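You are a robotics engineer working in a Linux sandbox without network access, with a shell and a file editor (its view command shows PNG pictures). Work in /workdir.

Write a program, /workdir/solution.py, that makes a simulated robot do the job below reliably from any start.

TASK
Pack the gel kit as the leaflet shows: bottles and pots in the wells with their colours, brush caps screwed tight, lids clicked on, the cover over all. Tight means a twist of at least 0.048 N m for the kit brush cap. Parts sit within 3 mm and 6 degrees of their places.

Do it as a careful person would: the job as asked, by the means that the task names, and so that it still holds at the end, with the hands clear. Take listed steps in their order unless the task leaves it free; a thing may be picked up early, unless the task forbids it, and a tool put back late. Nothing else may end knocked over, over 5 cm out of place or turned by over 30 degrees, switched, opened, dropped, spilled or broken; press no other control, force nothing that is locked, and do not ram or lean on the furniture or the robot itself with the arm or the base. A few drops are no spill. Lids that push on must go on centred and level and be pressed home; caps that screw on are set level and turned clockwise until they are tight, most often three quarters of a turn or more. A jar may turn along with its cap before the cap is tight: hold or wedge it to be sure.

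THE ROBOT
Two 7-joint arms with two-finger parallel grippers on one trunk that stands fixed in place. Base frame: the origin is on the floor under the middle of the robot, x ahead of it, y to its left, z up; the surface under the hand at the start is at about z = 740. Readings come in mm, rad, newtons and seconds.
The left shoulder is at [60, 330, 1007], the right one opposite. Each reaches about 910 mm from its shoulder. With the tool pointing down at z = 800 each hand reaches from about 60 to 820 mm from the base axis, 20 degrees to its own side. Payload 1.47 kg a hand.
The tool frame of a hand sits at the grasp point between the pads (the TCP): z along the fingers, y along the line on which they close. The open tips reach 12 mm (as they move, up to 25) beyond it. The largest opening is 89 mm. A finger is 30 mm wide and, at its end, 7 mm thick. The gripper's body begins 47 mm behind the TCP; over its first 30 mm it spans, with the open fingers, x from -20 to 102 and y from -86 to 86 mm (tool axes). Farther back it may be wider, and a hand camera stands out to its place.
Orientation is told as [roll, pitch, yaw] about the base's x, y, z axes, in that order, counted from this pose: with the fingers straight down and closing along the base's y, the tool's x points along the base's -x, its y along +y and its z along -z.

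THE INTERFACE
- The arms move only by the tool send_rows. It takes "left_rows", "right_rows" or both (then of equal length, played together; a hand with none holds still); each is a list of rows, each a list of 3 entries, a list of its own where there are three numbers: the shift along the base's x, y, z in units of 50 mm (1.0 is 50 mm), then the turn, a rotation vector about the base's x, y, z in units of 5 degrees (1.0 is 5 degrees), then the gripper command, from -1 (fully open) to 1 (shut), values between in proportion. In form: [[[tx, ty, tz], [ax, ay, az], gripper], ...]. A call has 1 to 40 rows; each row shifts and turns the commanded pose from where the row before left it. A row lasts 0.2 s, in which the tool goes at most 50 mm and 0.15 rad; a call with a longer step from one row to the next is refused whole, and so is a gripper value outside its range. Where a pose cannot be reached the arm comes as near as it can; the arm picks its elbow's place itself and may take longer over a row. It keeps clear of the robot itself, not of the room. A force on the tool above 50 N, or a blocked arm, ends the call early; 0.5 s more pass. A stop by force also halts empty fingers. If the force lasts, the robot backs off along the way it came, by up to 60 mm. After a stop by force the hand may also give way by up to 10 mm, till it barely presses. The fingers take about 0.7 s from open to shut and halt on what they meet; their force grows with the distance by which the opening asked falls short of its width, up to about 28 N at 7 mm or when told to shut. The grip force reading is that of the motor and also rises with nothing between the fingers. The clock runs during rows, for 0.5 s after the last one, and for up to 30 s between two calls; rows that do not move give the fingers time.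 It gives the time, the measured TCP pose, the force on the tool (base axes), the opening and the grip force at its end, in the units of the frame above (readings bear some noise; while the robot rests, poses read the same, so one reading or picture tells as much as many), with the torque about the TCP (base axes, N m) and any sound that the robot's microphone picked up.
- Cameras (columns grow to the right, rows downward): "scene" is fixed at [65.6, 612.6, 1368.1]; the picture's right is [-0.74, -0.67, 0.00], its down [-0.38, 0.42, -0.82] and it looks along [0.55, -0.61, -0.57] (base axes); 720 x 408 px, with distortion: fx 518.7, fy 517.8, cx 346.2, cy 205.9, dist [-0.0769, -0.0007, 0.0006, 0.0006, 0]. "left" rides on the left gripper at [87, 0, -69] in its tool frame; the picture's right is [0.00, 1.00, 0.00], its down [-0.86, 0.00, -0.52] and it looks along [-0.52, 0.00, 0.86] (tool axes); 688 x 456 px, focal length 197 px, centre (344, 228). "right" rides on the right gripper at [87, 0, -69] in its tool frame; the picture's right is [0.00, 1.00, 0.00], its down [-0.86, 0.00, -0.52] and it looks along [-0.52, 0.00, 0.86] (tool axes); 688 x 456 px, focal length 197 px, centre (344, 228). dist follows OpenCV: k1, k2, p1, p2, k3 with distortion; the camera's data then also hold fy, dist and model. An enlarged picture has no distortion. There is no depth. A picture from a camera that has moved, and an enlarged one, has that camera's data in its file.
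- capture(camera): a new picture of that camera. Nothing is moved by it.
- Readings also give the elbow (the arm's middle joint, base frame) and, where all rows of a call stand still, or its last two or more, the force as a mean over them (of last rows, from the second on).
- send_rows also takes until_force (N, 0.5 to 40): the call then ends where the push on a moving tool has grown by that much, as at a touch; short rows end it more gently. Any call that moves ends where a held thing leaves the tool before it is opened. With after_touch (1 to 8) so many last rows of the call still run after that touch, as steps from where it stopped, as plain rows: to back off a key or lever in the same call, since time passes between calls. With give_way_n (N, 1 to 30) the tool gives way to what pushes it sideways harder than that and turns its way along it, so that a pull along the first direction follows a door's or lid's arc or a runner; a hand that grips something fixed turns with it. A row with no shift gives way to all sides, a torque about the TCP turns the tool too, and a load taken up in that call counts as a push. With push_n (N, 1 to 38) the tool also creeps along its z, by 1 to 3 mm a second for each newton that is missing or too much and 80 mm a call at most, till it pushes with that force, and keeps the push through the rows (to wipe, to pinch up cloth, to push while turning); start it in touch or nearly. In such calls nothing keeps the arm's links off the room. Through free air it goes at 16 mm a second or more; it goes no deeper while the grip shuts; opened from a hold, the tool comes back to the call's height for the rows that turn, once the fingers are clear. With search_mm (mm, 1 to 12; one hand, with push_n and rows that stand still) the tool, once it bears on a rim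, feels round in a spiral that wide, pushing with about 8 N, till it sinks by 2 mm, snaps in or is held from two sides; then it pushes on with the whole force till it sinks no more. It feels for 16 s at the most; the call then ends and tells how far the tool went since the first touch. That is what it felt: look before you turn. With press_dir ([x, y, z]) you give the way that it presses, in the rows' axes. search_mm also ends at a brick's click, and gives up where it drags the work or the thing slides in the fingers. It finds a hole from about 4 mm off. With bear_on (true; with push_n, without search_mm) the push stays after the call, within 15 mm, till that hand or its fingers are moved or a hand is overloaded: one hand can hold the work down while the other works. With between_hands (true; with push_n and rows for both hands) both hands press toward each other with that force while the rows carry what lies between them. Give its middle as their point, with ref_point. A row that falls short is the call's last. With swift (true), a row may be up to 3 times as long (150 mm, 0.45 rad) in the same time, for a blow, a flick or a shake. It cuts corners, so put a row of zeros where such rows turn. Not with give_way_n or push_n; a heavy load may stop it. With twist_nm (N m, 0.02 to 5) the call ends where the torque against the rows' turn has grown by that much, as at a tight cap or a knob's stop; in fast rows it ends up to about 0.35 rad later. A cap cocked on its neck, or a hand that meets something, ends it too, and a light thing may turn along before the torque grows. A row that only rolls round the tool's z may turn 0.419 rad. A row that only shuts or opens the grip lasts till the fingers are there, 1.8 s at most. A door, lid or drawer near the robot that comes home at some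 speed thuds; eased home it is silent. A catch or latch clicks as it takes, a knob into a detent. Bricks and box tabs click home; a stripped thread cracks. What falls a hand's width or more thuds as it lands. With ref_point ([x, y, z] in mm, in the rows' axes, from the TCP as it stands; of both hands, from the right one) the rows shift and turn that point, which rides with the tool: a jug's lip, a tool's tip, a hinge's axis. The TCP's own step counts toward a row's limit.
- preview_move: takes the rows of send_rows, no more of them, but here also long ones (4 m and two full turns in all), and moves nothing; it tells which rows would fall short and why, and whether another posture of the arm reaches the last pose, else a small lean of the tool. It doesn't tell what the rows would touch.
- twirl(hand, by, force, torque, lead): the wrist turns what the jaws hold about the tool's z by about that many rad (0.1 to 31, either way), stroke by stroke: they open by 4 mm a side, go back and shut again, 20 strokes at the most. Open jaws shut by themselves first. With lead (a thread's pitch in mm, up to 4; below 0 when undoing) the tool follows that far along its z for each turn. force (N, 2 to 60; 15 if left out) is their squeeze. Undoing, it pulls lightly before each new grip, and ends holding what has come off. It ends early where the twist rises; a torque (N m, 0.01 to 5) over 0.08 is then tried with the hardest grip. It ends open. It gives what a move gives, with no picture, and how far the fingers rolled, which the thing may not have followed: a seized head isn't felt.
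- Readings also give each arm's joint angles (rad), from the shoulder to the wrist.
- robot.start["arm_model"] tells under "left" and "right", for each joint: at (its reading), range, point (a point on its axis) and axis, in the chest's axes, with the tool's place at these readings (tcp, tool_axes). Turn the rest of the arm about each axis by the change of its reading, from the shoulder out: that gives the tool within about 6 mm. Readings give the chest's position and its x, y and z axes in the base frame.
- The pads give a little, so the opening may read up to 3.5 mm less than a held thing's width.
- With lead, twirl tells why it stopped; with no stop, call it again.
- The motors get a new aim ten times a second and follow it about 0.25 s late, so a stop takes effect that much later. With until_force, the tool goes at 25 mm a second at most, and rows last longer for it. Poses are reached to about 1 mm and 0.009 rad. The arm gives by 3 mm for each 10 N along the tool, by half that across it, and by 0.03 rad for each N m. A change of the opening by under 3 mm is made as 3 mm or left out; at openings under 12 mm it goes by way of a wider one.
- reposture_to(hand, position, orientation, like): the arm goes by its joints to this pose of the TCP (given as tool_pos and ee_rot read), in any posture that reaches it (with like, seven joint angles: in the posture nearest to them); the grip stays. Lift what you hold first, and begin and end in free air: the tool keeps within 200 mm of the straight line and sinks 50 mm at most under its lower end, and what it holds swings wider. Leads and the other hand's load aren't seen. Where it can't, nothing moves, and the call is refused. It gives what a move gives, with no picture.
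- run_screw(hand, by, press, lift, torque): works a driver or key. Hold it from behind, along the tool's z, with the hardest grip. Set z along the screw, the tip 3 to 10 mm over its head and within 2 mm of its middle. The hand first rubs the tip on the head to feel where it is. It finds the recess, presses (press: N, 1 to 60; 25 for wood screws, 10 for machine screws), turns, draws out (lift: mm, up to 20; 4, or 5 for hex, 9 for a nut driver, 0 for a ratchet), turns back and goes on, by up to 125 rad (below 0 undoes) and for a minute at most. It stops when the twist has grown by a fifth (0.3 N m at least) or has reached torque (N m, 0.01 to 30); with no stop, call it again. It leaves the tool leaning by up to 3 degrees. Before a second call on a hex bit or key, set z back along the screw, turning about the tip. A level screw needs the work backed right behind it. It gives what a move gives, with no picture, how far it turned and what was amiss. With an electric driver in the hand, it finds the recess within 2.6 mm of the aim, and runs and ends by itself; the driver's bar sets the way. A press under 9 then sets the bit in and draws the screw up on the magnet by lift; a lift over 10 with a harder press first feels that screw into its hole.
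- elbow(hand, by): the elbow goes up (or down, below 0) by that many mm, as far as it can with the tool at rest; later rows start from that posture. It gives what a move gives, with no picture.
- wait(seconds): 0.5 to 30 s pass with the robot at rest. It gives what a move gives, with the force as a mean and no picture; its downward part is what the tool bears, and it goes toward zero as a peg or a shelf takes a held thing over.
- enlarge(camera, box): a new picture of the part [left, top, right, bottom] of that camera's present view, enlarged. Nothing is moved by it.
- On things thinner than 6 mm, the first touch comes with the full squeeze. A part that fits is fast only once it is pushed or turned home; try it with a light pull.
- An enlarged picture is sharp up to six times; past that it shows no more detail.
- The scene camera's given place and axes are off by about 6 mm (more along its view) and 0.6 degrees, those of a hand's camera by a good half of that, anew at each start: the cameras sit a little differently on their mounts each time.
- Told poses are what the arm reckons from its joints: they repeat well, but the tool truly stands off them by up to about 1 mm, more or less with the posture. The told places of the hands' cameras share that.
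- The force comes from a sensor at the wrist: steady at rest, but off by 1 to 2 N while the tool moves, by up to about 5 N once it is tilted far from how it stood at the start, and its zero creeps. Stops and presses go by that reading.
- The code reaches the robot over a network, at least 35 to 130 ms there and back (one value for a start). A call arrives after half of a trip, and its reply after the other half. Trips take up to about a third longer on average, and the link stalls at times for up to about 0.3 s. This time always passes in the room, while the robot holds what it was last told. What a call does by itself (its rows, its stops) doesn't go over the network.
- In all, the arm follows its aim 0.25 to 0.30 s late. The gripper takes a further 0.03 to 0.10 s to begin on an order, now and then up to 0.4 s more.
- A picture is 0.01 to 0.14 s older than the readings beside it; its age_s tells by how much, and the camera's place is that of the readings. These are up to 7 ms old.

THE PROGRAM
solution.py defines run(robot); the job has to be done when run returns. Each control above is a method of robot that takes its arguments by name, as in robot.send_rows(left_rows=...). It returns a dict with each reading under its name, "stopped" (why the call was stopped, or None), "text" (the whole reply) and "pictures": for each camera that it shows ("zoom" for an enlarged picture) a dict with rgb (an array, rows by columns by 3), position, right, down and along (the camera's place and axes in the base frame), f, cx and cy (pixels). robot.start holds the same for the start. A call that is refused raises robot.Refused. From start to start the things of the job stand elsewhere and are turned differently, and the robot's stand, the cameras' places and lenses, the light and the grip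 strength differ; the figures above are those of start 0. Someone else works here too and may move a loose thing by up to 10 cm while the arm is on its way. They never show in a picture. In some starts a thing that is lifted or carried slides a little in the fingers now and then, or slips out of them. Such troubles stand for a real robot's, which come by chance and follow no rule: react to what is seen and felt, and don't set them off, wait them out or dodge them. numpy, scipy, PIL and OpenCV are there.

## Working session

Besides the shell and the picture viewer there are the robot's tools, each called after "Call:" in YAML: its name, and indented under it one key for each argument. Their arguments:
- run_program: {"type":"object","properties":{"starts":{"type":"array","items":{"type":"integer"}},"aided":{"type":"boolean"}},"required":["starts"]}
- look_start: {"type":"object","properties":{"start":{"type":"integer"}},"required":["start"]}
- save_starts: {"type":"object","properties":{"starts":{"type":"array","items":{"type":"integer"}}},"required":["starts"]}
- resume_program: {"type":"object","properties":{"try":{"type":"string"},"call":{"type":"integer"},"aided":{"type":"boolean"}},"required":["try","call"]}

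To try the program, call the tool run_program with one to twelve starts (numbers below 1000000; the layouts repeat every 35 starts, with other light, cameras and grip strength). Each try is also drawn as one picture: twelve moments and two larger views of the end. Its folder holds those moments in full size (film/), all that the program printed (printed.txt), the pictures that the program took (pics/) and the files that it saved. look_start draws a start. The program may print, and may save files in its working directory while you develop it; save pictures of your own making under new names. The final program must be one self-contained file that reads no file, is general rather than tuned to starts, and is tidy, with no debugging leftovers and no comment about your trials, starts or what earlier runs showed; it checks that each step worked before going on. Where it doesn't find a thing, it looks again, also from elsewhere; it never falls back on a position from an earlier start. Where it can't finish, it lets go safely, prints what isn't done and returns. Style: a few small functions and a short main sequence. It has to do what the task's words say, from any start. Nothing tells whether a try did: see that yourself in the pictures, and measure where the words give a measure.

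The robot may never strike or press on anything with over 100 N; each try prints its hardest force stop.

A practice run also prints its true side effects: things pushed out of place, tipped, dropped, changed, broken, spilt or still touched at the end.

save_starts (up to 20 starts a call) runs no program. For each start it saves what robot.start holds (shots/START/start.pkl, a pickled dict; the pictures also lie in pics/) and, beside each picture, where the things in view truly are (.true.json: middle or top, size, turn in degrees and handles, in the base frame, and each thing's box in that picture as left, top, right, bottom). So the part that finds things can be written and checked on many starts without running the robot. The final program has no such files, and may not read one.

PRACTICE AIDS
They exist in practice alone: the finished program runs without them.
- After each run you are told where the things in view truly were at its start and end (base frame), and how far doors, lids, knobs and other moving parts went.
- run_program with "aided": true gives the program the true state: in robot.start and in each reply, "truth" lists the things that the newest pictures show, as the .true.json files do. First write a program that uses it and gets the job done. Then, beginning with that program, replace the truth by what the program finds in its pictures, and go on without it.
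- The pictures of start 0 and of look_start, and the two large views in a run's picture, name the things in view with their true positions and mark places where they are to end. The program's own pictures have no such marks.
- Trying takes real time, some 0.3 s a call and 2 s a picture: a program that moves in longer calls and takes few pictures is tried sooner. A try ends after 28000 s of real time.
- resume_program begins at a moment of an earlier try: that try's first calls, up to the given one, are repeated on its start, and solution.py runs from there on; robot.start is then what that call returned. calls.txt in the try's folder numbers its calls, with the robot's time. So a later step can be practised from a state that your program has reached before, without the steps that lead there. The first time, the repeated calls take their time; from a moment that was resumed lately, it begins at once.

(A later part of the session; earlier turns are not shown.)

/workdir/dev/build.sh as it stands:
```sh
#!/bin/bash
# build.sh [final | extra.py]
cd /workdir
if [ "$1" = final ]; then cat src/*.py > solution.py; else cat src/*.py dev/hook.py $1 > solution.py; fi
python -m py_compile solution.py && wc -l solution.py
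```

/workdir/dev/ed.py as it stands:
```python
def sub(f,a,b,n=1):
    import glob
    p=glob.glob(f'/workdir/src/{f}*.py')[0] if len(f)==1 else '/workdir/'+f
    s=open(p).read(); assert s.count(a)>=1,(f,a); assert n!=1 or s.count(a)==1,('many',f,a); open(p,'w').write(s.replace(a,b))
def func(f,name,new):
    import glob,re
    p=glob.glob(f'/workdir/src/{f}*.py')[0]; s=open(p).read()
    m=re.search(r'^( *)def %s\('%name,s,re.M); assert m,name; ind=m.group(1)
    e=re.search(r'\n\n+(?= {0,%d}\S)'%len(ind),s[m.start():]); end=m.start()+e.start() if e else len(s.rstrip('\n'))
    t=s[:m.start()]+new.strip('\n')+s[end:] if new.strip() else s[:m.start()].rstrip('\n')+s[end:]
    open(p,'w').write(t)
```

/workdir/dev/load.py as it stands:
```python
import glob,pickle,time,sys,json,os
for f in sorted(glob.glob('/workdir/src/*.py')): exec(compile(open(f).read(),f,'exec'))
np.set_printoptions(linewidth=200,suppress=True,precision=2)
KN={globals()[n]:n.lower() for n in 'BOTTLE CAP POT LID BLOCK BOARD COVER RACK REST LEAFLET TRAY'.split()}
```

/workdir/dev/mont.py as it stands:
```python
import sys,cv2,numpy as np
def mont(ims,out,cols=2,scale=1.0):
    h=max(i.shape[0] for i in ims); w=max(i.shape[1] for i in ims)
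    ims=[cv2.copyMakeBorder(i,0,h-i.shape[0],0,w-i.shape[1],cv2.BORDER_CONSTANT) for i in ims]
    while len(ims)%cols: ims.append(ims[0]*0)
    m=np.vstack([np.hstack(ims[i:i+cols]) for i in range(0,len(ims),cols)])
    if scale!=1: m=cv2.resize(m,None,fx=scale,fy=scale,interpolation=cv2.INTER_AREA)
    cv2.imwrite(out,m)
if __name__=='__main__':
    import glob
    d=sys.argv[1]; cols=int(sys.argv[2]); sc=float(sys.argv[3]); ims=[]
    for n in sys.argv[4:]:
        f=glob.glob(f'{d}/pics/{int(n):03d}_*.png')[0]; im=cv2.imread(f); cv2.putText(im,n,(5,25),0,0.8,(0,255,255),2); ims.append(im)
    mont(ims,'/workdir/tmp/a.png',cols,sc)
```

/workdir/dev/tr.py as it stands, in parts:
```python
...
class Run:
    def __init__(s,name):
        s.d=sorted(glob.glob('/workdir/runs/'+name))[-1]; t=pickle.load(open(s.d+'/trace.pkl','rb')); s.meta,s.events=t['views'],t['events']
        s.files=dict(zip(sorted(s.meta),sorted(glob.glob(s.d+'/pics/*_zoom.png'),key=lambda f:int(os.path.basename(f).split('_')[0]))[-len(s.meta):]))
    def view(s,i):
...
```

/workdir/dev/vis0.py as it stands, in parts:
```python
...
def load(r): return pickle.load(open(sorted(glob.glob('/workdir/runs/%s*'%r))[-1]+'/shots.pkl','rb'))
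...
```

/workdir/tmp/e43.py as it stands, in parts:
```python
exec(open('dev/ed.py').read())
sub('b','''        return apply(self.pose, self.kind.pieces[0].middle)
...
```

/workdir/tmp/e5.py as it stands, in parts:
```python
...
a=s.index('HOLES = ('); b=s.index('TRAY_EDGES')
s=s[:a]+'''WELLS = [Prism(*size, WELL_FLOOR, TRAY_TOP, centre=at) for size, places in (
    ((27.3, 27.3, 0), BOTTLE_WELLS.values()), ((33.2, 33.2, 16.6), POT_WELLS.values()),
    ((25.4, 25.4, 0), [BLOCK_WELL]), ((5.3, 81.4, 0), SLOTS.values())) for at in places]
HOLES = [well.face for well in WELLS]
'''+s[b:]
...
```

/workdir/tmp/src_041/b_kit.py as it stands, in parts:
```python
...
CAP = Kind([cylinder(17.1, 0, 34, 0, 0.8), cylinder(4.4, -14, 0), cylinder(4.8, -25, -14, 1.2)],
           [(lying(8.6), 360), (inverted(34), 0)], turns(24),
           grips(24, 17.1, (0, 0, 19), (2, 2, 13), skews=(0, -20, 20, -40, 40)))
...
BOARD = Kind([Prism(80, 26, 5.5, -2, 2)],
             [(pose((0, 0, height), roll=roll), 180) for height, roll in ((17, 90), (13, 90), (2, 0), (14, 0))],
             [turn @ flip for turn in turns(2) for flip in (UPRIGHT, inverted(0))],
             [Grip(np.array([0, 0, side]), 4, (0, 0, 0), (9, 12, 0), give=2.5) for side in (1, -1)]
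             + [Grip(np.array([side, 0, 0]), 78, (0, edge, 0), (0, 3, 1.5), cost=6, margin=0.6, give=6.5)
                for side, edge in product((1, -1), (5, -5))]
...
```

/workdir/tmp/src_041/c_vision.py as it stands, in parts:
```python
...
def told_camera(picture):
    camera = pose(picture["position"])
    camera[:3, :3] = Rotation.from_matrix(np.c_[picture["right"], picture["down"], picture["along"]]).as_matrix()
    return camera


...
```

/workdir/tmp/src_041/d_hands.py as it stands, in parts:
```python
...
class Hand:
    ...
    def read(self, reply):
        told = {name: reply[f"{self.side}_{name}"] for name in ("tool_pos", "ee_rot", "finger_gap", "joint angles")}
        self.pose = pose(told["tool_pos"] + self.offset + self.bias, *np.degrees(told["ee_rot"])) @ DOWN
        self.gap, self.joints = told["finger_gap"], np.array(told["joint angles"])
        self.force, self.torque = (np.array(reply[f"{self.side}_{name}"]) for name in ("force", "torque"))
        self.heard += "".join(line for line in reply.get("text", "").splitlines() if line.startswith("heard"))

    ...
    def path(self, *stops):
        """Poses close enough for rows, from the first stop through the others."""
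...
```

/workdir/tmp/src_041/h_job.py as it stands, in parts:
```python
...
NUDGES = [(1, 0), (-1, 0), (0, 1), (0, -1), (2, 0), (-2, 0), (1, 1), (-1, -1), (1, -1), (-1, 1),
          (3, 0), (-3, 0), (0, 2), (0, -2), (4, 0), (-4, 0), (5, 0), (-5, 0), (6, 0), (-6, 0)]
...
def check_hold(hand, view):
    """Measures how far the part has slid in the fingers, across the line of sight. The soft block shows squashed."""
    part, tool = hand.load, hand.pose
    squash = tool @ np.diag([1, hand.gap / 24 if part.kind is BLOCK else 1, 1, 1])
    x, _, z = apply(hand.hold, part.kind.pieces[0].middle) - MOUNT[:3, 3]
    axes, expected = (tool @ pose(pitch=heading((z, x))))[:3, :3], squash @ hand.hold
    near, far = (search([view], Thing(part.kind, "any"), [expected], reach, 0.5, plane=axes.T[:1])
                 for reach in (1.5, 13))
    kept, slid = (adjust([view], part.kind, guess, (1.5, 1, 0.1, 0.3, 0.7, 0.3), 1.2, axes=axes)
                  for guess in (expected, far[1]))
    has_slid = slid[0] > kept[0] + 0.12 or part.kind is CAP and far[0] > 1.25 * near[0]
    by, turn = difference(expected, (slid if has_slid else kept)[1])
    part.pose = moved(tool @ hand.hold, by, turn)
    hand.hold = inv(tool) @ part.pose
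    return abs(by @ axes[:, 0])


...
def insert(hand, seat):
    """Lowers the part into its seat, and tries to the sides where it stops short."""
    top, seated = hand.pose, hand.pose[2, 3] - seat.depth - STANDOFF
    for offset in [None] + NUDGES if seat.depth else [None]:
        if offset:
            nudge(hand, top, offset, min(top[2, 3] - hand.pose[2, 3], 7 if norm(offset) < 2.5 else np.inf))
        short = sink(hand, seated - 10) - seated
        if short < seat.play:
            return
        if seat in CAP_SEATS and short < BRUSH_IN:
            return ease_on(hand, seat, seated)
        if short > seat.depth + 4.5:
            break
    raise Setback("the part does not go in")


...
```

```bash
cd /workdir; grep -h -B2 "check_hold SLID" runs/03[0-9]*/log.txt runs/04*/log.txt | grep -A2 "^adjust board" | grep -v "^--" | cut -c1-170; cat dev/hd.py
```

```text
adjust board 0.67 moved (-0.20 -0.00 -0.01) (-0.1 0.1 -0.0)
adjust board 0.90 moved (0.33 -0.32 -0.28) (0.0 -0.0 0.1)
check_hold SLID (3.78 -0.75 33.25) at (583.8 49.3 783.2) y0.1 t90.0 | truth mini emery board err (1.8 -3.7 -3.8) yaw -90.0 tilt 1
adjust board 0.56 moved (0.20 0.03 -0.02) (0.1 -0.0 -0.0)
adjust board 0.71 moved (-0.21 0.01 0.00) (-0.1 0.0 0.2)
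check_hold SLID (3.95 -0.52 33.36) at (482.1 -93.1 783.5) y0.1 t90.0 | truth mini emery board err (-0.9 2.9 -2.5) yaw -90.0 tilt 0
adjust board 0.80 moved (-0.06 0.02 0.01) (0.0 0.0 -0.1)
adjust board 0.97 moved (-0.09 0.14 0.12) (0.1 -0.0 -0.1)
check_hold SLID (1.56 -0.33 31.32) at (582.9 50.2 785.1) y0.1 t89.9 | truth mini emery board err (-0.1 0.2 -0.9) yaw -90.0 tilt 1
adjust board 0.03 moved (0.05 0.05 -0.08) (-0.0 0.0 -0.0)
adjust board 0.78 moved (-0.00 0.05 0.05) (0.2 0.0 0.1)
check_hold SLID (-9.18 -0.04 22.38) at (539.3 -222.2 766.7) y-29.9 t89.9 | truth mini emery board err (0.3 -0.2 0.7) yaw -120.0 tilt 179
adjust board 0.60 moved (0.02 -0.01 0.01) (-0.0 0.0 -0.0)
adjust board 0.75 moved (-0.48 0.68 -0.58) (-0.0 0.0 0.0)
check_hold SLID (-7.86 0.18 23.16) at (583.0 -105.0 793.3) y-0.1 t89.5 | truth mini emery board err (0.0 -8.0 7.3) yaw -90.0 tilt 0
adjust board 0.64 moved (-0.04 -0.29 -0.25) (0.0 -0.0 0.1)
adjust board 0.93 moved (0.05 -0.16 -0.14) (-0.0 0.2 0.0)
check_hold SLID (6.58 -0.05 35.66) at (582.6 40.6 791.2) y-0.2 t90.1 | truth mini emery board err (-0.4 -7.4 -5.8) yaw -90.0 tilt 0
adjust board 0.43 moved (0.16 0.14 0.11) (-0.0 -0.1 0.1)
adjust board 0.78 moved (0.34 0.31 0.24) (0.0 -0.1 0.1)
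check_hold SLID (-0.91 -0.39 29.98) at (582.1 54.5 792.1) y-0.1 t90.1 | truth mini emery board err (0.1 -0.5 0.1) yaw -90.0 tilt 0
adjust board 0.55 moved (-0.03 -0.01 0.01) (0.1 0.0 -0.1)
adjust board 0.72 moved (-0.69 0.00 -0.00) (-0.0 0.0 -0.1)
check_hold SLID (-8.32 -0.35 22.74) at (531.7 -10.0 792.9) y-0.0 t90.1 | truth mini emery board err (-0.3 -8.0 7.9) yaw -90.0 tilt 1
adjust board 0.55 moved (0.40 0.35 0.29) (-0.0 -0.0 0.2)
adjust board 0.72 moved (-0.10 -0.13 -0.11) (0.1 0.0 0.1)
check_hold SLID (-4.03 0.10 26.46) at (532.0 0.8 800.7) y-179.5 t89.7 | truth mini emery board err (-0.0 3.8 3.7) yaw 90.0 tilt 0
adjust board 0.15 moved (0.13 -0.13 -0.21) (0.0 -0.0 0.0)
adjust board 0.86 moved (0.13 -0.12 -0.30) (-0.2 0.1 -0.0)
check_hold SLID (-9.62 0.17 21.91) at (293.7 316.7 768.5) y30.1 t89.9 | truth mini emery board err (0.7 -0.3 1.5) yaw -60.0 tilt 1
adjust board 0.39 moved (0.01 0.06 0.05) (0.0 0.0 -0.1)
adjust board 0.59 moved (-0.47 -0.08 -0.07) (0.1 -0.1 0.0)
check_hold SLID (-8.57 0.30 22.53) at (588.0 62.3 794.8) y-0.7 t90.1 | truth mini emery board err (1.0 8.3 8.8) yaw -91.0 tilt 1
# offline check_hold over logged views: hd.py 'RUNGLOB' kind...
import sys
args=sys.argv[1:]; sys.argv=['x']
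exec(open('/workdir/dev/tr.py').read())
class H: pass
TN=dict(bottle='bottle',cap='cap',pot='glitter pot',lid='pot lid',block='block',board='board',cover='cover')
rows=[]
for d in sorted(glob.glob('/workdir/runs/'+args[0])):
    try: r=Run(os.path.basename(d))
    except Exception: continue
    for i,m in sorted(r.meta.items()):
        if m['load'] not in args[1:] or not m['truth']: continue
        kind=NK[m['load']]; T=m['tool']@m['hold']
        th=min([t for t in r.things(i) if t.kind is kind],key=lambda t:0)
        ev=[e for e in r.events if e['views']==[i] and e['kind']==m['load']]
        if not ev: continue
        mid=lambda T: apply(T,(kind.skin.min(0)+kind.skin.max(0))/2)
        c=[t for t in m['truth'] if TN[m['load']] in t['name']]
        if not c: continue
        t=min(c,key=lambda t:norm(mid(T)-t['centre']))
        if norm(mid(T)-t['centre'])>25: continue
        col=t['name'].split()[0] if m['load'] in('bottle','pot') else [s.colour for s in SEATS if s.kind is kind][0]
        h=H(); h.pose,h.hold,h.gap=m['tool'],m['hold'],m['gap']; h.load=Thing(kind,col,T)
        v=r.view(i)
        v.overlook([apply(r.things(i)[0].pose,hole) for hole in HOLES])
        try: s=check_hold(h,v)
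        except Setback: s=99
        R_=m['tool'][:3,:3]; e0=(t['centre']-mid(T))@R_; e1=(t['centre']-mid(h.load.pose))@R_
        sh=adjust([v],kind,h.load.pose,[1e-3]*6,0.1)[0]
        rows.append((os.path.basename(d),i,m['load'],s,e0,e1,sh))
pickle.dump(rows,open('/workdir/tmp/hd.pkl','wb'))
print(len(rows))
for x in rows:
    if norm(x[5])>3.2 or (x[3]>2 and norm(x[4])<2) or x[6]<0.4: print(x[0],x[1],x[2],'slide %.1f'%x[3],'true',x[4].round(1),'left',x[5].round(1),'share %.2f'%x[6])
for k in args[1:]: print(k,np.percentile([x[6] for x in rows if x[2]==k] or [0],[0,1,5,25,50]))
```

```bash
cd /workdir; python dev/tr.py 041_start120 2 0.9 638 640 642 644
```

```text
(no output)
```

View /workdir/tmp/a.png

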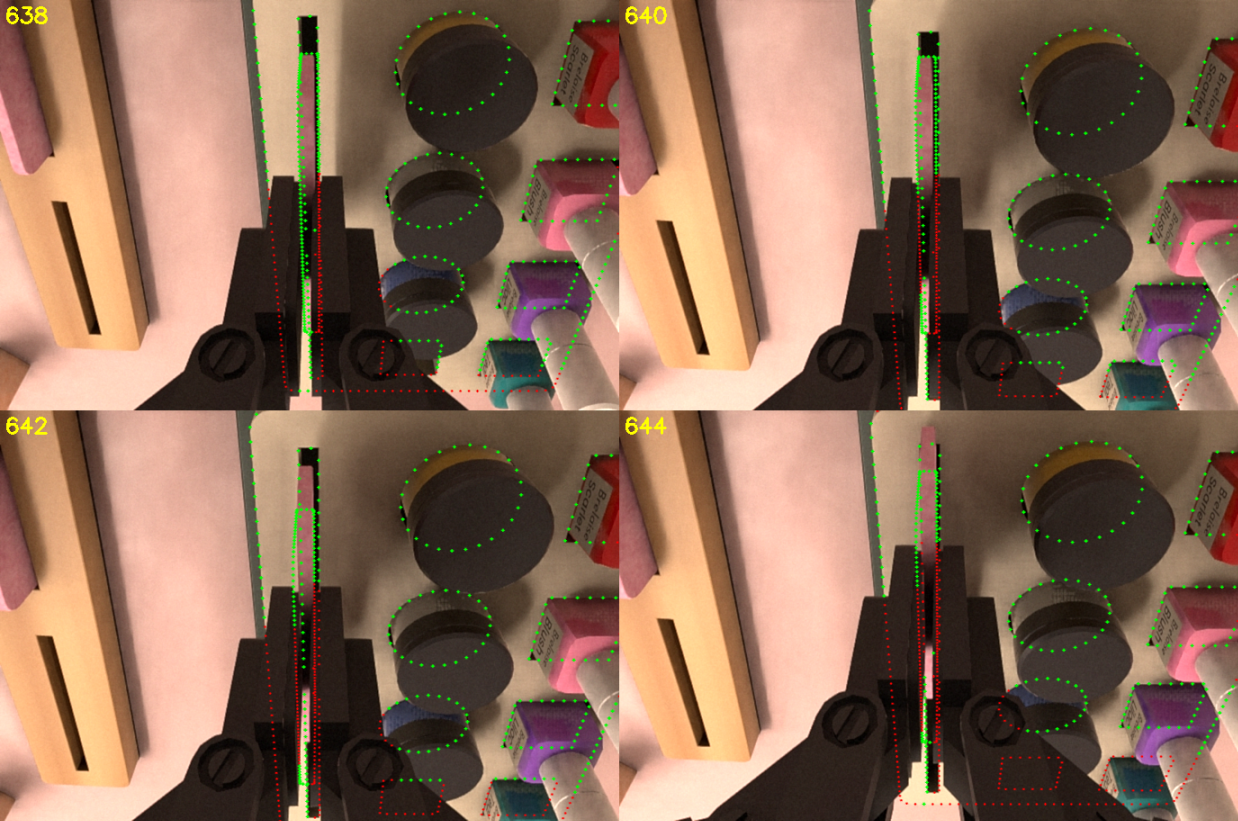

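```bash
cd /workdir; python - <<'E'
exec(open('dev/ed.py').read())
sub('h','''    """Measures how far the part has slid in the fingers, across the line of sight. The soft block shows squashed."""
''','''    """Measures how far the part has slid in the fingers, across the line of sight.

    The soft block shows squashed. A board shows edge-on and looks much like its slot, so it takes more evidence.
    """
''')
sub('h',"    has_slid = slid[0] > kept[0] + 0.12 or part.kind is CAP and far[0] > 1.25 * near[0]\n",
"    evidence = 0.4 if part.kind is BOARD else 0.12\n    has_slid = slid[0] > kept[0] + evidence or part.kind is CAP and far[0] > 1.25 * near[0]\n")
sub('h','''    """Lowers the part into its seat, and tries to the sides where it stops short."""
''','''    """Lowers the part into its seat, and tries to the sides where it stops short; inside a well, only a little."""
''')
sub('h',"        if short > seat.depth + 4.5:\n","        if short > seat.depth + 4.5 or short < seat.depth - 3.5 and offset in NUDGES[3:]:\n")
E
grep -h "sink gap" runs/03[3-9]*/log.txt runs/04*/log.txt | awk '{print int($3)}' | sort -n | uniq -c | tr '\n' ' '; echo; cat dev/ins.py
```

```text
      2 -3      23 -1     457 0     103 1      22 2      12 3       3 4       2 5       4 6       1 8      20 9       1 10       3 13       7 14       4 16       8 17       2 20       5 21       1 22       2 23       1 30       5 31      10 33 
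# insertion statistics: believed gap of every try, per seat
import re,sys,glob
for d in sorted(sum((glob.glob('/workdir/runs/'+a) for a in sys.argv[1:]),[])):
    out=[]; tag=''
    for l in open(d+'/log.txt'):
        if l.startswith('plan_for'): name=l.split()[2][:3]+('*' if '-> spot' in l else '')
        if l.startswith('set_down'): name=name[:3]+'v'
        if l.startswith('check_hold SLID'): tag='S'
        if l.startswith('insert'): out.append((name+tag,[])); tag=''
        if l.startswith('sink'): out[-1][1].append(l.split()[2])
        if l.startswith('DROP'): out.append(('DROP',['']))
        if l.startswith('fasten') and 'False' in l: out.append(('LOOSE',['']))
        if l.startswith('survey') and 'missing' in l: out.append(('survey',['' if '[]' in l else l.split('missing')[1].strip()]))
    print(d.split('/')[-1],' '.join('%s:%s'%(n,c[0] if len(c)==1 else '[%d %s..%s]'%(len(c),c[0],c[-1])) for n,c in out if c))
```

```bash
cd /workdir; dev/build.sh final; rm -rf tmp/src_042; cp -r src tmp/src_042; grep -nE "open\(|truth|pickle|import " solution.py; awk 'length>120' solution.py | wc -l; python -m pyflakes solution.py 2>&1 | head
```

```text
1791 solution.py
5:from collections import Counter
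6:from contextlib import suppress
7:from copy import copy
8:from dataclasses import dataclass, field, replace
9:from functools import lru_cache
10:from itertools import chain, islice, product
12:import cv2
13:import numpy as np
14:from numpy.linalg import inv, norm
15:from scipy.spatial.transform import Rotation
0
python3.13: No module named pyflakes
```

Call:
run_program:
  starts: [1037,1038,1039,1040,1041,1042,1043,1044]

```text
start 1037: the program ran to its end; ended at 1496 s after 882 calls; force stops 0; side effects: none; picture: runs/042_start1037/film.png
truly, at the start (base frame, mm): red kit bottle middle [716.0, 18.0, 760.0], turned 133.0 degrees; pink kit bottle middle [444.0, 511.0, 760.0], turned -3.0 degrees; purple kit bottle middle [725.0, 68.0, 760.0], turned 14.0 degrees; teal kit bottle middle [474.0, 324.0, 760.0], turned -62.0 degrees; gold glitter pot middle [464.0, -51.0, 755.0], turned 3.0 degrees; silver glitter pot middle [533.0, -144.0, 755.0], turned -47.0 degrees; blue glitter pot middle [551.0, -410.0, 755.0], turned -96.0 degrees; buffing block middle [398.0, -107.0, 768.0], turned 162.0 degrees; mini emery board middle [443.0, 187.0, 757.0], turned -108.0 degrees; mini emery board middle [410.0, 88.0, 757.0], turned -108.0 degrees; clear kit cover middle [630.0, 322.0, 786.0], turned -137.0 degrees; kit brush cap middle [572.0, -300.0, 749.0], turned 146.0 degrees; kit brush cap middle [703.0, -70.0, 749.0], turned -73.0 degrees; kit brush cap middle [753.0, -136.0, 749.0], turned -97.0 degrees; kit brush cap middle [461.0, -291.0, 749.0], turned 128.0 degrees; pot lid middle [664.0, -349.0, 745.0], turned 7.0 degrees
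truly, at the end (base frame, mm): red kit bottle middle [621.0, 122.0, 772.0], turned -90.0 degrees; pink kit bottle middle [621.0, 74.0, 772.0], turned -90.0 degrees; purple kit bottle middle [621.0, 26.0, 772.0], turned -90.0 degrees; teal kit bottle middle [620.0, -22.0, 772.0], turned -91.0 degrees; gold glitter pot middle [575.0, 122.0, 767.0], turned 38.0 degrees; silver glitter pot middle [574.0, 74.0, 767.0], turned -61.0 degrees; blue glitter pot middle [575.0, 26.0, 767.0], turned -81.0 degrees; buffing block middle [574.0, -22.0, 779.0], turned 90.0 degrees; mini emery board middle [533.0, 2.0, 765.0], turned -89.0 degrees; mini emery board middle [533.0, 96.0, 765.0], turned -90.0 degrees; clear kit cover middle [580.0, 51.0, 798.0], turned 90.0 degrees; kit brush cap middle [621.0, 74.0, 787.0], turned 47.0 degrees; kit brush cap middle [621.0, 26.0, 787.0], turned 176.0 degrees; kit brush cap middle [620.0, -22.0, 787.0], turned 98.0 degrees; kit brush cap middle [621.0, 122.0, 787.0], turned 65.0 degrees; pot lid middle [575.0, 122.0, 781.0], turned 10.0 degrees
pink bottle: the part slipped out of the fingers
cap on the purple bottle: the part slipped out of the fingers
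The kit is packed.

start 1038: the program ran to its end; ended at 1734 s after 1027 calls; force stops 0; side effects: none; picture: runs/042_start1038/film.png
truly, at the start (base frame, mm): red kit bottle middle [498.0, 263.0, 760.0], turned -49.0 degrees; pink kit bottle middle [588.0, 195.0, 760.0], turned -63.0 degrees; purple kit bottle middle [803.0, 83.0, 760.0], turned 66.0 degrees; teal kit bottle middle [640.0, 271.0, 760.0], turned -88.0 degrees; gold glitter pot middle [590.0, -312.0, 755.0], turned -79.0 degrees; silver glitter pot middle [486.0, -139.0, 755.0], turned 98.0 degrees; blue glitter pot middle [674.0, -210.0, 755.0], turned -82.0 degrees; buffing block middle [583.0, -87.0, 768.0], turned -117.0 degrees; mini emery board middle [507.0, 111.0, 757.0], turned -88.0 degrees; mini emery board middle [511.0, 8.0, 757.0], turned -88.0 degrees; clear kit cover middle [638.0, 449.0, 786.0], turned 99.0 degrees; kit brush cap middle [584.0, -9.0, 749.0], turned 156.0 degrees; kit brush cap middle [828.0, 5.0, 749.0], turned -151.0 degrees; kit brush cap middle [839.0, -215.0, 749.0], turned 24.0 degrees; kit brush cap middle [636.0, -122.0, 749.0], turned -160.0 degrees; pot lid middle [738.0, 188.0, 745.0], turned -173.0 degrees
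truly, at the end (base frame, mm): red kit bottle middle [721.0, 122.0, 772.0], turned -90.0 degrees; pink kit bottle middle [720.0, 74.0, 772.0], turned -91.0 degrees; purple kit bottle middle [720.0, 26.0, 772.0], turned -91.0 degrees; teal kit bottle middle [720.0, -22.0, 772.0], turned -90.0 degrees; gold glitter pot middle [674.0, 123.0, 767.0], turned -109.0 degrees; silver glitter pot middle [674.0, 75.0, 767.0], turned 144.0 degrees; blue glitter pot middle [675.0, 26.0, 767.0], turned -94.0 degrees; buffing block middle [675.0, -22.0, 779.0], turned 180.0 degrees; mini emery board middle [633.0, 4.0, 765.0], turned -90.0 degrees; mini emery board middle [633.0, 97.0, 765.0], turned -90.0 degrees; clear kit cover middle [680.0, 51.0, 798.0], turned -90.0 degrees; kit brush cap middle [721.0, 122.0, 787.0], turned -6.0 degrees; kit brush cap middle [720.0, -22.0, 787.0], turned 35.0 degrees; kit brush cap middle [720.0, 74.0, 787.0], turned 30.0 degrees; kit brush cap middle [720.0, 26.0, 787.0], turned 74.0 degrees; pot lid middle [674.0, 123.0, 781.0], turned -115.0 degrees
lid on the silver pot: the part slipped out of the fingers
lid on the blue pot: the part slipped out of the fingers
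lid on the blue pot: the lid was turned over and has to be found again
The kit is packed.

start 1039: the program ran to its end; ended at 1209 s after 700 calls; force stops 0; side effects: none; picture: runs/042_start1039/film.png
truly, at the start (base frame, mm): red kit bottle middle [718.0, 9.0, 760.0], turned 175.0 degrees; pink kit bottle middle [369.0, 1.0, 760.0], turned 113.0 degrees; purple kit bottle middle [702.0, 81.0, 760.0], turned 96.0 degrees; teal kit bottle middle [444.0, 299.0, 760.0], turned 152.0 degrees; gold glitter pot middle [802.0, -255.0, 755.0], turned 162.0 degrees; silver glitter pot middle [594.0, -165.0, 755.0], turned -61.0 degrees; blue glitter pot middle [411.0, -226.0, 755.0], turned 131.0 degrees; buffing block middle [660.0, -135.0, 768.0], turned -166.0 degrees; mini emery board middle [455.0, 145.0, 757.0], turned -87.0 degrees; mini emery board middle [461.0, 42.0, 757.0], turned -87.0 degrees; clear kit cover middle [587.0, 249.0, 786.0], turned 95.0 degrees; kit brush cap middle [409.0, -96.0, 749.0], turned -128.0 degrees; kit brush cap middle [543.0, -323.0, 749.0], turned -146.0 degrees; kit brush cap middle [485.0, -160.0, 749.0], turned -145.0 degrees; kit brush cap middle [724.0, -79.0, 749.0], turned -107.0 degrees; pot lid middle [527.0, -252.0, 745.0], turned -143.0 degrees
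truly, at the end (base frame, mm): red kit bottle middle [621.0, 72.0, 772.0], turned -90.0 degrees; pink kit bottle middle [620.0, 24.0, 772.0], turned -90.0 degrees; purple kit bottle middle [620.0, -24.0, 772.0], turned -91.0 degrees; teal kit bottle middle [620.0, -72.0, 772.0], turned -91.0 degrees; gold glitter pot middle [575.0, 72.0, 767.0], turned 178.0 degrees; silver glitter pot middle [575.0, 23.0, 767.0], turned -78.0 degrees; blue glitter pot middle [575.0, -24.0, 767.0], turned 116.0 degrees; buffing block middle [574.0, -72.0, 779.0], turned -180.0 degrees; mini emery board middle [532.0, -47.0, 765.0], turned -90.0 degrees; mini emery board middle [533.0, 46.0, 765.0], turned -90.0 degrees; clear kit cover middle [580.0, 0.0, 798.0], turned 90.0 degrees; kit brush cap middle [620.0, 24.0, 787.0], turned 81.0 degrees; kit brush cap middle [621.0, 72.0, 787.0], turned 97.0 degrees; kit brush cap middle [620.0, -24.0, 787.0], turned -12.0 degrees; kit brush cap middle [620.0, -72.0, 787.0], turned 110.0 degrees; pot lid middle [575.0, -24.0, 781.0], turned -130.0 degrees
The kit is packed.

start 1040: the program ran to its end; ended at 1241 s after 750 calls; force stops 0; side effects: none; picture: runs/042_start1040/film.png
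truly, at the start (base frame, mm): red kit bottle middle [382.0, 359.0, 760.0], turned 61.0 degrees; pink kit bottle middle [477.0, 82.0, 760.0], turned 77.0 degrees; purple kit bottle middle [482.0, -103.0, 760.0], turned -87.0 degrees; teal kit bottle middle [448.0, 479.0, 760.0], turned 104.0 degrees; gold glitter pot middle [381.0, -149.0, 755.0], turned 103.0 degrees; silver glitter pot middle [552.0, -94.0, 755.0], turned 115.0 degrees; blue glitter pot middle [834.0, -266.0, 755.0], turned -158.0 degrees; buffing block middle [420.0, 6.0, 768.0], turned 86.0 degrees; mini emery board middle [421.0, 228.0, 757.0], turned -89.0 degrees; mini emery board middle [423.0, 124.0, 757.0], turned -89.0 degrees; clear kit cover middle [590.0, 311.0, 786.0], turned 100.0 degrees; kit brush cap middle [540.0, -194.0, 749.0], turned -48.0 degrees; kit brush cap middle [762.0, -84.0, 749.0], turned 26.0 degrees; kit brush cap middle [685.0, -74.0, 749.0], turned 61.0 degrees; kit brush cap middle [427.0, -291.0, 748.0], turned -120.0 degrees; pot lid middle [430.0, -88.0, 745.0], turned -108.0 degrees
truly, at the end (base frame, mm): red kit bottle middle [620.0, 122.0, 772.0], turned -90.0 degrees; pink kit bottle middle [621.0, 74.0, 772.0], turned -90.0 degrees; purple kit bottle middle [620.0, 26.0, 772.0], turned -90.0 degrees; teal kit bottle middle [620.0, -22.0, 772.0], turned -90.0 degrees; gold glitter pot middle [575.0, 122.0, 767.0], turned 87.0 degrees; silver glitter pot middle [574.0, 75.0, 767.0], turned 86.0 degrees; blue glitter pot middle [573.0, 26.0, 767.0], turned -149.0 degrees; buffing block middle [574.0, -22.0, 779.0], turned 0.0 degrees; mini emery board middle [533.0, 3.0, 765.0], turned -90.0 degrees; mini emery board middle [533.0, 96.0, 765.0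], turned -90.0 degrees; clear kit cover middle [580.0, 50.0, 798.0], turned 90.0 degrees; kit brush cap middle [620.0, 122.0, 787.0], turned 94.0 degrees; kit brush cap middle [620.0, -22.0, 787.0], turned 21.0 degrees; kit brush cap middle [620.0, 26.0, 787.0], turned 37.0 degrees; kit brush cap middle [621.0, 74.0, 787.0], turned 101.0 degrees; pot lid middle [575.0, 122.0, 781.0], turned -65.0 degrees
pink bottle: a part is not where it was seen
The kit is packed.

start 1041: the program ran to its end; ended at 1279 s after 826 calls; force stops 0; side effects: none; picture: runs/042_start1041/film.png
truly, at the start (base frame, mm): red kit bottle middle [513.0, 374.0, 760.0], turned -177.0 degrees; pink kit bottle middle [710.0, 176.0, 760.0], turned 48.0 degrees; purple kit bottle middle [476.0, 237.0, 760.0], turned -123.0 degrees; teal kit bottle middle [599.0, 209.0, 760.0], turned 36.0 degrees; gold glitter pot middle [457.0, -162.0, 755.0], turned 156.0 degrees; silver glitter pot middle [570.0, -96.0, 755.0], turned 49.0 degrees; blue glitter pot middle [703.0, -23.0, 755.0], turned 116.0 degrees; buffing block middle [559.0, -330.0, 768.0], turned -108.0 degrees; mini emery board middle [438.0, 135.0, 757.0], turned -101.0 degrees; mini emery board middle [419.0, 33.0, 757.0], turned -101.0 degrees; clear kit cover middle [677.0, 399.0, 786.0], turned 173.0 degrees; kit brush cap middle [601.0, -227.0, 749.0], turned 2.0 degrees; kit brush cap middle [714.0, 93.0, 749.0], turned 165.0 degrees; kit brush cap middle [777.0, -254.0, 749.0], turned -104.0 degrees; kit brush cap middle [787.0, -21.0, 748.0], turned 64.0 degrees; pot lid middle [397.0, -66.0, 745.0], turned 12.0 degrees
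truly, at the end (base frame, mm): red kit bottle middle [621.0, 122.0, 772.0], turned -89.0 degrees; pink kit bottle middle [621.0, 74.0, 772.0], turned -91.0 degrees; purple kit bottle middle [621.0, 25.0, 772.0], turned -90.0 degrees; teal kit bottle middle [620.0, -23.0, 772.0], turned -90.0 degrees; gold glitter pot middle [575.0, 122.0, 767.0], turned 138.0 degrees; silver glitter pot middle [574.0, 74.0, 767.0], turned 20.0 degrees; blue glitter pot middle [574.0, 27.0, 767.0], turned 101.0 degrees; buffing block middle [574.0, -22.0, 779.0], turned -90.0 degrees; mini emery board middle [532.0, 2.0, 765.0], turned -90.0 degrees; mini emery board middle [533.0, 97.0, 765.0], turned -90.0 degrees; clear kit cover middle [582.0, 50.0, 798.0], turned 90.0 degrees; kit brush cap middle [621.0, 122.0, 787.0], turned 57.0 degrees; kit brush cap middle [621.0, 25.0, 787.0], turned 26.0 degrees; kit brush cap middle [620.0, -23.0, 787.0], turned 109.0 degrees; kit brush cap middle [621.0, 74.0, 787.0], turned 148.0 degrees; pot lid middle [575.0, 122.0, 781.0], turned 55.0 degrees
teal bottle: the arm can't get there
The kit is packed.

start 1042: the program ran to its end; ended at 1196 s after 688 calls; force stops 0; side effects: none; picture: runs/042_start1042/film.png
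truly, at the start (base frame, mm): red kit bottle middle [381.0, 274.0, 760.0], turned -7.0 degrees; pink kit bottle middle [579.0, 229.0, 760.0], turned 138.0 degrees; purple kit bottle middle [476.0, 57.0, 760.0], turned -154.0 degrees; teal kit bottle middle [718.0, 79.0, 760.0], turned -63.0 degrees; gold glitter pot middle [763.0, -307.0, 755.0], turned -148.0 degrees; silver glitter pot middle [457.0, -149.0, 755.0], turned -112.0 degrees; blue glitter pot middle [515.0, -309.0, 755.0], turned 160.0 degrees; buffing block middle [522.0, -251.0, 768.0], turned 74.0 degrees; mini emery board middle [386.0, 139.0, 757.0], turned -87.0 degrees; mini emery board middle [391.0, 35.0, 757.0], turned -87.0 degrees; clear kit cover middle [679.0, 357.0, 786.0], turned 6.0 degrees; kit brush cap middle [418.0, -79.0, 749.0], turned 129.0 degrees; kit brush cap middle [621.0, -414.0, 749.0], turned 16.0 degrees; kit brush cap middle [401.0, -236.0, 749.0], turned -176.0 degrees; kit brush cap middle [734.0, -28.0, 749.0], turned 5.0 degrees; pot lid middle [586.0, -162.0, 745.0], turned 152.0 degrees
truly, at the end (base frame, mm): red kit bottle middle [620.0, 122.0, 772.0], turned -90.0 degrees; pink kit bottle middle [620.0, 74.0, 772.0], turned -91.0 degrees; purple kit bottle middle [620.0, 26.0, 772.0], turned -90.0 degrees; teal kit bottle middle [620.0, -22.0, 772.0], turned -90.0 degrees; gold glitter pot middle [575.0, 122.0, 767.0], turned -133.0 degrees; silver glitter pot middle [574.0, 74.0, 767.0], turned -141.0 degrees; blue glitter pot middle [574.0, 26.0, 767.0], turned 162.0 degrees; buffing block middle [575.0, -22.0, 779.0], turned 90.0 degrees; mini emery board middle [533.0, 2.0, 765.0], turned -90.0 degrees; mini emery board middle [532.0, 98.0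, 765.0], turned -90.0 degrees; clear kit cover middle [580.0, 49.0, 798.0], turned -91.0 degrees; kit brush cap middle [620.0, 122.0, 787.0], turned -7.0 degrees; kit brush cap middle [620.0, 26.0, 787.0], turned 157.0 degrees; kit brush cap middle [620.0, 74.0, 787.0], turned 73.0 degrees; kit brush cap middle [620.0, -22.0, 787.0], turned 112.0 degrees; pot lid middle [575.0, 122.0, 781.0], turned 136.0 degrees
The kit is packed.

start 1043: the program ran to its end; ended at 1443 s after 882 calls; force stops 0; side effects: none; picture: runs/042_start1043/film.png
truly, at the start (base frame, mm): red kit bottle middle [543.0, 240.0, 760.0], turned -117.0 degrees; pink kit bottle middle [523.0, 9.0, 760.0], turned 66.0 degrees; purple kit bottle middle [463.0, 223.0, 760.0], turned -136.0 degrees; teal kit bottle middle [704.0, 488.0, 760.0], turned 158.0 degrees; gold glitter pot middle [630.0, -274.0, 755.0], turned 172.0 degrees; silver glitter pot middle [431.0, -77.0, 755.0], turned -39.0 degrees; blue glitter pot middle [856.0, -192.0, 755.0], turned -121.0 degrees; buffing block middle [776.0, -76.0, 768.0], turned -104.0 degrees; mini emery board middle [465.0, 132.0, 757.0], turned -90.0 degrees; mini emery board middle [465.0, 28.0, 757.0], turned -90.0 degrees; clear kit cover middle [649.0, 324.0, 786.0], turned -90.0 degrees; kit brush cap middle [804.0, 27.0, 749.0], turned 11.0 degrees; kit brush cap middle [541.0, -168.0, 749.0], turned -152.0 degrees; kit brush cap middle [434.0, -279.0, 749.0], turned 145.0 degrees; kit brush cap middle [721.0, -105.0, 749.0], turned -99.0 degrees; pot lid middle [409.0, -16.0, 745.0], turned -163.0 degrees
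truly, at the end (base frame, mm): red kit bottle middle [671.0, 122.0, 772.0], turned -90.0 degrees; pink kit bottle middle [671.0, 74.0, 772.0], turned -90.0 degrees; purple kit bottle middle [670.0, 26.0, 772.0], turned -90.0 degrees; teal kit bottle middle [670.0, -23.0, 772.0], turned -91.0 degrees; gold glitter pot middle [626.0, 122.0, 767.0], turned 173.0 degrees; silver glitter pot middle [624.0, 74.0, 767.0], turned 6.0 degrees; blue glitter pot middle [624.0, 26.0, 767.0], turned -138.0 degrees; buffing block middle [625.0, -22.0, 779.0], turned -90.0 degrees; mini emery board middle [582.0, 3.0, 765.0], turned -90.0 degrees; mini emery board middle [583.0, 96.0, 765.0], turned -90.0 degrees; clear kit cover middle [631.0, 49.0, 798.0], turned -90.0 degrees; kit brush cap middle [670.0, -23.0, 787.0], turned 24.0 degrees; kit brush cap middle [671.0, 122.0, 787.0], turned 83.0 degrees; kit brush cap middle [670.0, 26.0, 787.0], turned 124.0 degrees; kit brush cap middle [671.0, 74.0, 787.0], turned 51.0 degrees; pot lid middle [626.0, 122.0, 781.0], turned -129.0 degrees
red bottle: the fingers did not close on the part
lid on the silver pot: the part slipped out of the fingers
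The kit is packed.

start 1044: the program ran to its end; ended at 1667 s after 951 calls; force stops 0; side effects: none; picture: runs/042_start1044/film.png
truly, at the start (base frame, mm): red kit bottle middle [468.0, 113.0, 760.0], turned 25.0 degrees; pink kit bottle middle [436.0, 298.0, 760.0], turned -72.0 degrees; purple kit bottle middle [712.0, 131.0, 760.0], turned 53.0 degrees; teal kit bottle middle [633.0, 111.0, 760.0], turned 82.0 degrees; gold glitter pot middle [782.0, 28.0, 755.0], turned -45.0 degrees; silver glitter pot middle [434.0, -189.0, 755.0], turned -71.0 degrees; blue glitter pot middle [527.0, -196.0, 755.0], turned 46.0 degrees; buffing block middle [533.0, -372.0, 768.0], turned -126.0 degrees; mini emery board middle [485.0, 15.0, 757.0], turned -83.0 degrees; mini emery board middle [498.0, -88.0, 757.0], turned -83.0 degrees; clear kit cover middle [714.0, 293.0, 786.0], turned -78.0 degrees; kit brush cap middle [759.0, -120.0, 749.0], turned 48.0 degrees; kit brush cap middle [562.0, -289.0, 749.0], turned -144.0 degrees; kit brush cap middle [606.0, -228.0, 749.0], turned -178.0 degrees; kit brush cap middle [733.0, -198.0, 749.0], turned -97.0 degrees; pot lid middle [604.0, -354.0, 745.0], turned -135.0 degrees
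truly, at the end (base frame, mm): red kit bottle middle [670.0, 22.0, 772.0], turned -91.0 degrees; pink kit bottle middle [670.0, -26.0, 772.0], turned -90.0 degrees; purple kit bottle middle [670.0, -74.0, 772.0], turned -90.0 degrees; teal kit bottle middle [670.0, -122.0, 772.0], turned -91.0 degrees; gold glitter pot middle [625.0, 22.0, 767.0], turned -15.0 degrees; silver glitter pot middle [625.0, -26.0, 767.0], turned -87.0 degrees; blue glitter pot middle [625.0, -74.0, 767.0], turned 30.0 degrees; buffing block middle [624.0, -123.0, 779.0], turned -90.0 degrees; mini emery board middle [583.0, -3.0, 765.0], turned -90.0 degrees; mini emery board middle [583.0, -97.0, 765.0], turned -90.0 degrees; clear kit cover middle [631.0, -50.0, 798.0], turned -90.0 degrees; kit brush cap middle [670.0, -26.0, 787.0], turned 125.0 degrees; kit brush cap middle [670.0, -74.0, 787.0], turned 39.0 degrees; kit brush cap middle [670.0, 22.0, 787.0], turned -26.0 degrees; kit brush cap middle [670.0, -122.0, 787.0], turned 29.0 degrees; pot lid middle [625.0, 22.0, 781.0], turned -135.0 degrees
purple bottle: the part slipped out of the fingers
cap on the pink bottle: the part slipped out of the fingers
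cover: the part slipped out of the fingers
The kit is packed.
```

```bash
cd /workdir; ls runs/042_start1038 runs/042_start1038/film; tail -5 runs/042_start1038/calls.txt | cut -c1-200; ls runs/042_start1038/pics | tail -4; du -sh runs; df -h /workdir | tail -1
```

```text
runs/042_start1038:
calls.txt
film
film.png
pics
printed.txt
solution.py

runs/042_start1038/film:
00_0s.png
01_41s.png
02_93s.png
03_176s.png
04_286s.png
05_405s.png
06_623s.png
07_863s.png
08_1063s.png
09_1246s.png
10_1537s.png
11_1734s.png
1023 1726.2 s send_rows
1024 1728.0 s send_rows
1025 1728.1 s enlarge
1026 1729.3 s send_rows
1027 1734.4 s send_rows
997_zoom.json
997_zoom.png
999_zoom.json
999_zoom.png
9.3G	runs
/dev/vda        252G   11G   71G  14% /
```

View /workdir/runs/042_start1038/film.png

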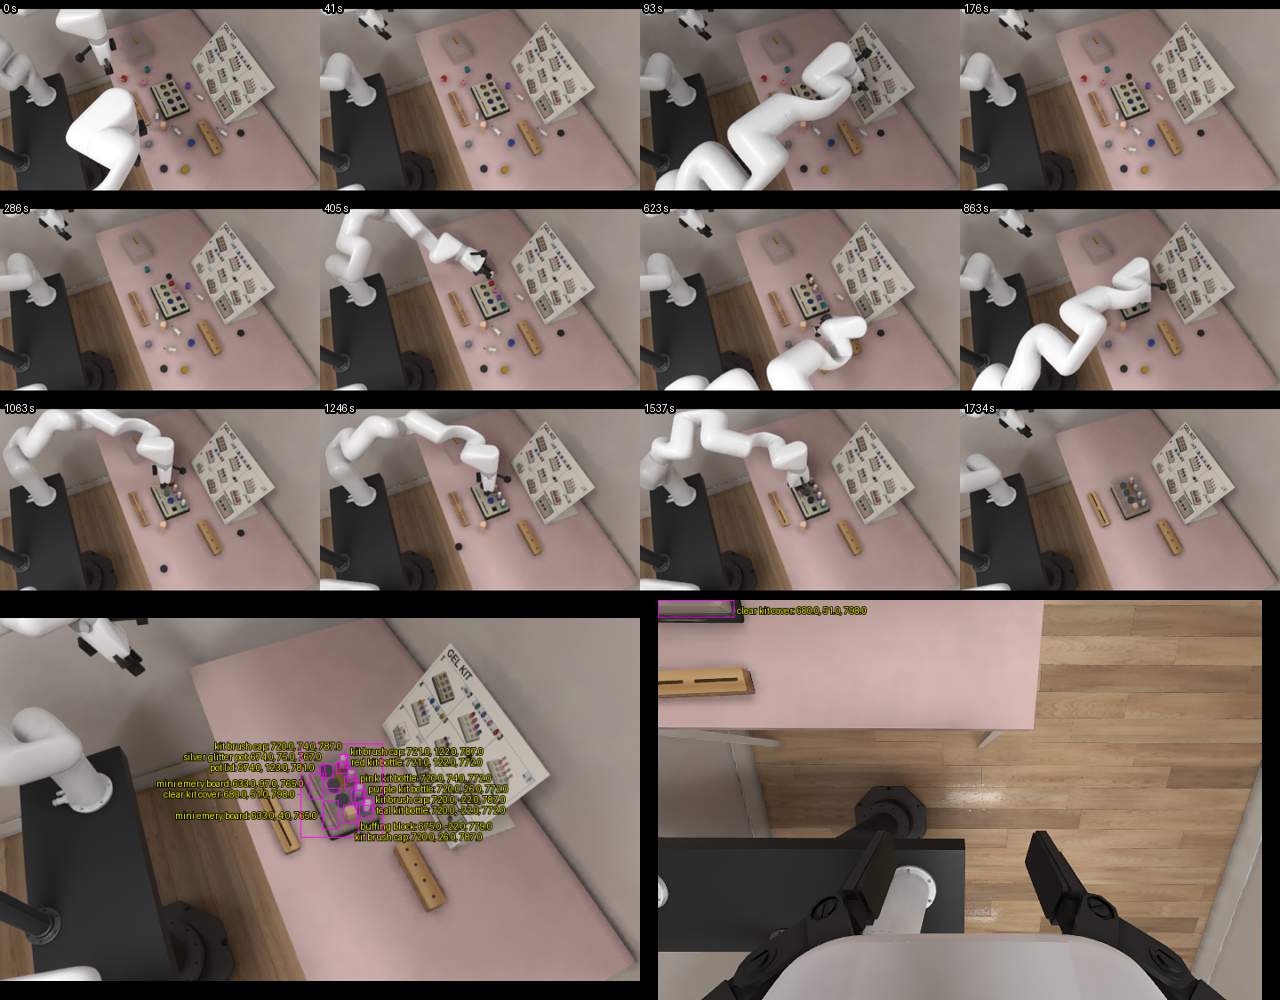

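```bash
cd /workdir; cat > dev/packed.py <<'E'
# packed.py RUNPREFIX : montage of the last look at the packed tray before the cover, per start
import sys,glob,os,json,cv2,numpy as np
sys.path.insert(0,'/workdir/dev'); from mont import mont
ims=[]
for d in sorted(glob.glob('/workdir/runs/%s_*'%sys.argv[1])):
    fs=sorted(glob.glob(d+'/pics/*_zoom.png'),key=lambda f:int(os.path.basename(f).split('_')[0]))
    c=[f for f in fs if 985<json.load(open(f[:-3]+'json'))['position'][2]<1012 and json.load(open(f[:-3]+'json'))['f']<520]
    im=cv2.imread(c[-1]); im=np.clip(im*(150/np.percentile(im,70)),0,255).astype('u1')
    cv2.putText(im,d.split('start')[1]+' #'+os.path.basename(c[-1]).split('_')[0]+'/'+os.path.basename(fs[-1]).split('_')[0],(5,28),0,0.9,(0,255,255),2); ims.append(im[:,60:-60])
mont(ims,'/workdir/tmp/a.png',4 if len(ims)<9 else 4,0.68)
E
python dev/packed.py 042
```

```text
(no output)
```

View /workdir/tmp/a.png

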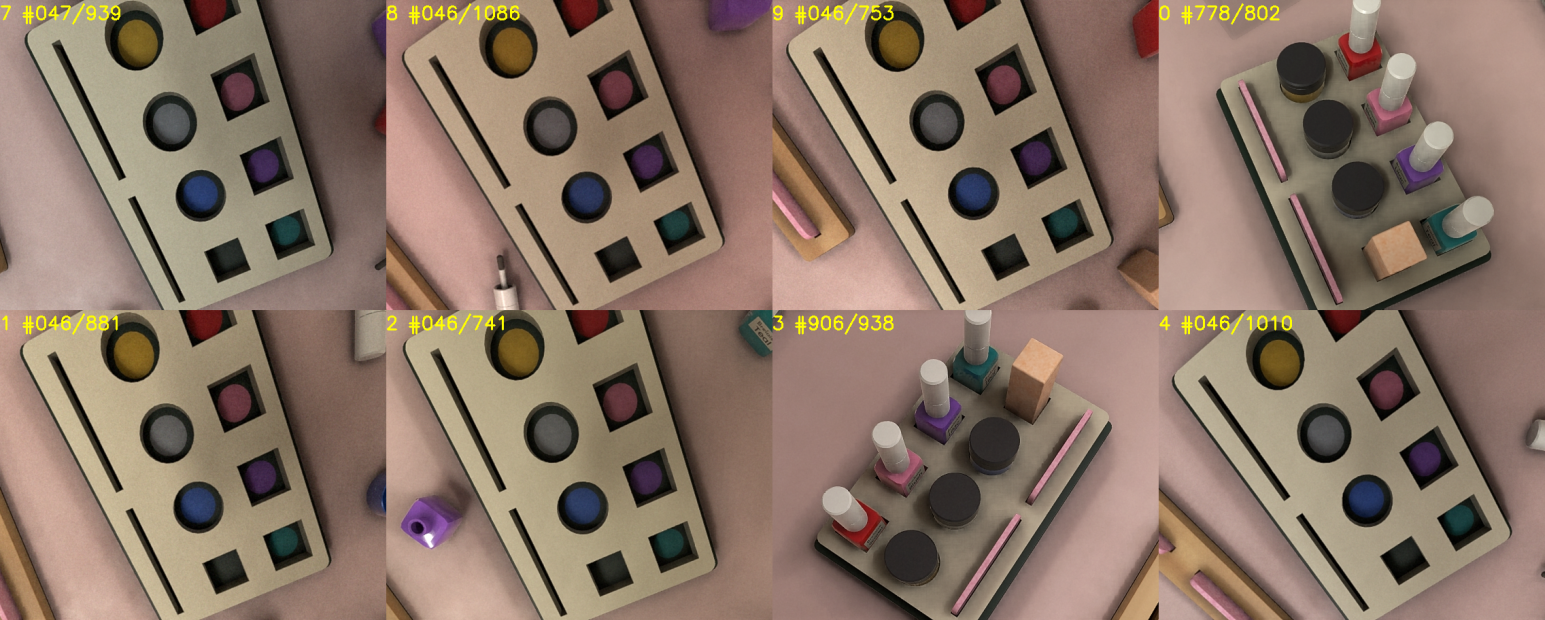

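```bash
cd /workdir; sed -i "s/\['f'\]<520/['f']<640/; s/(5,28)/(65,28)/" dev/packed.py; python dev/packed.py 042
```

```text
(no output)
```

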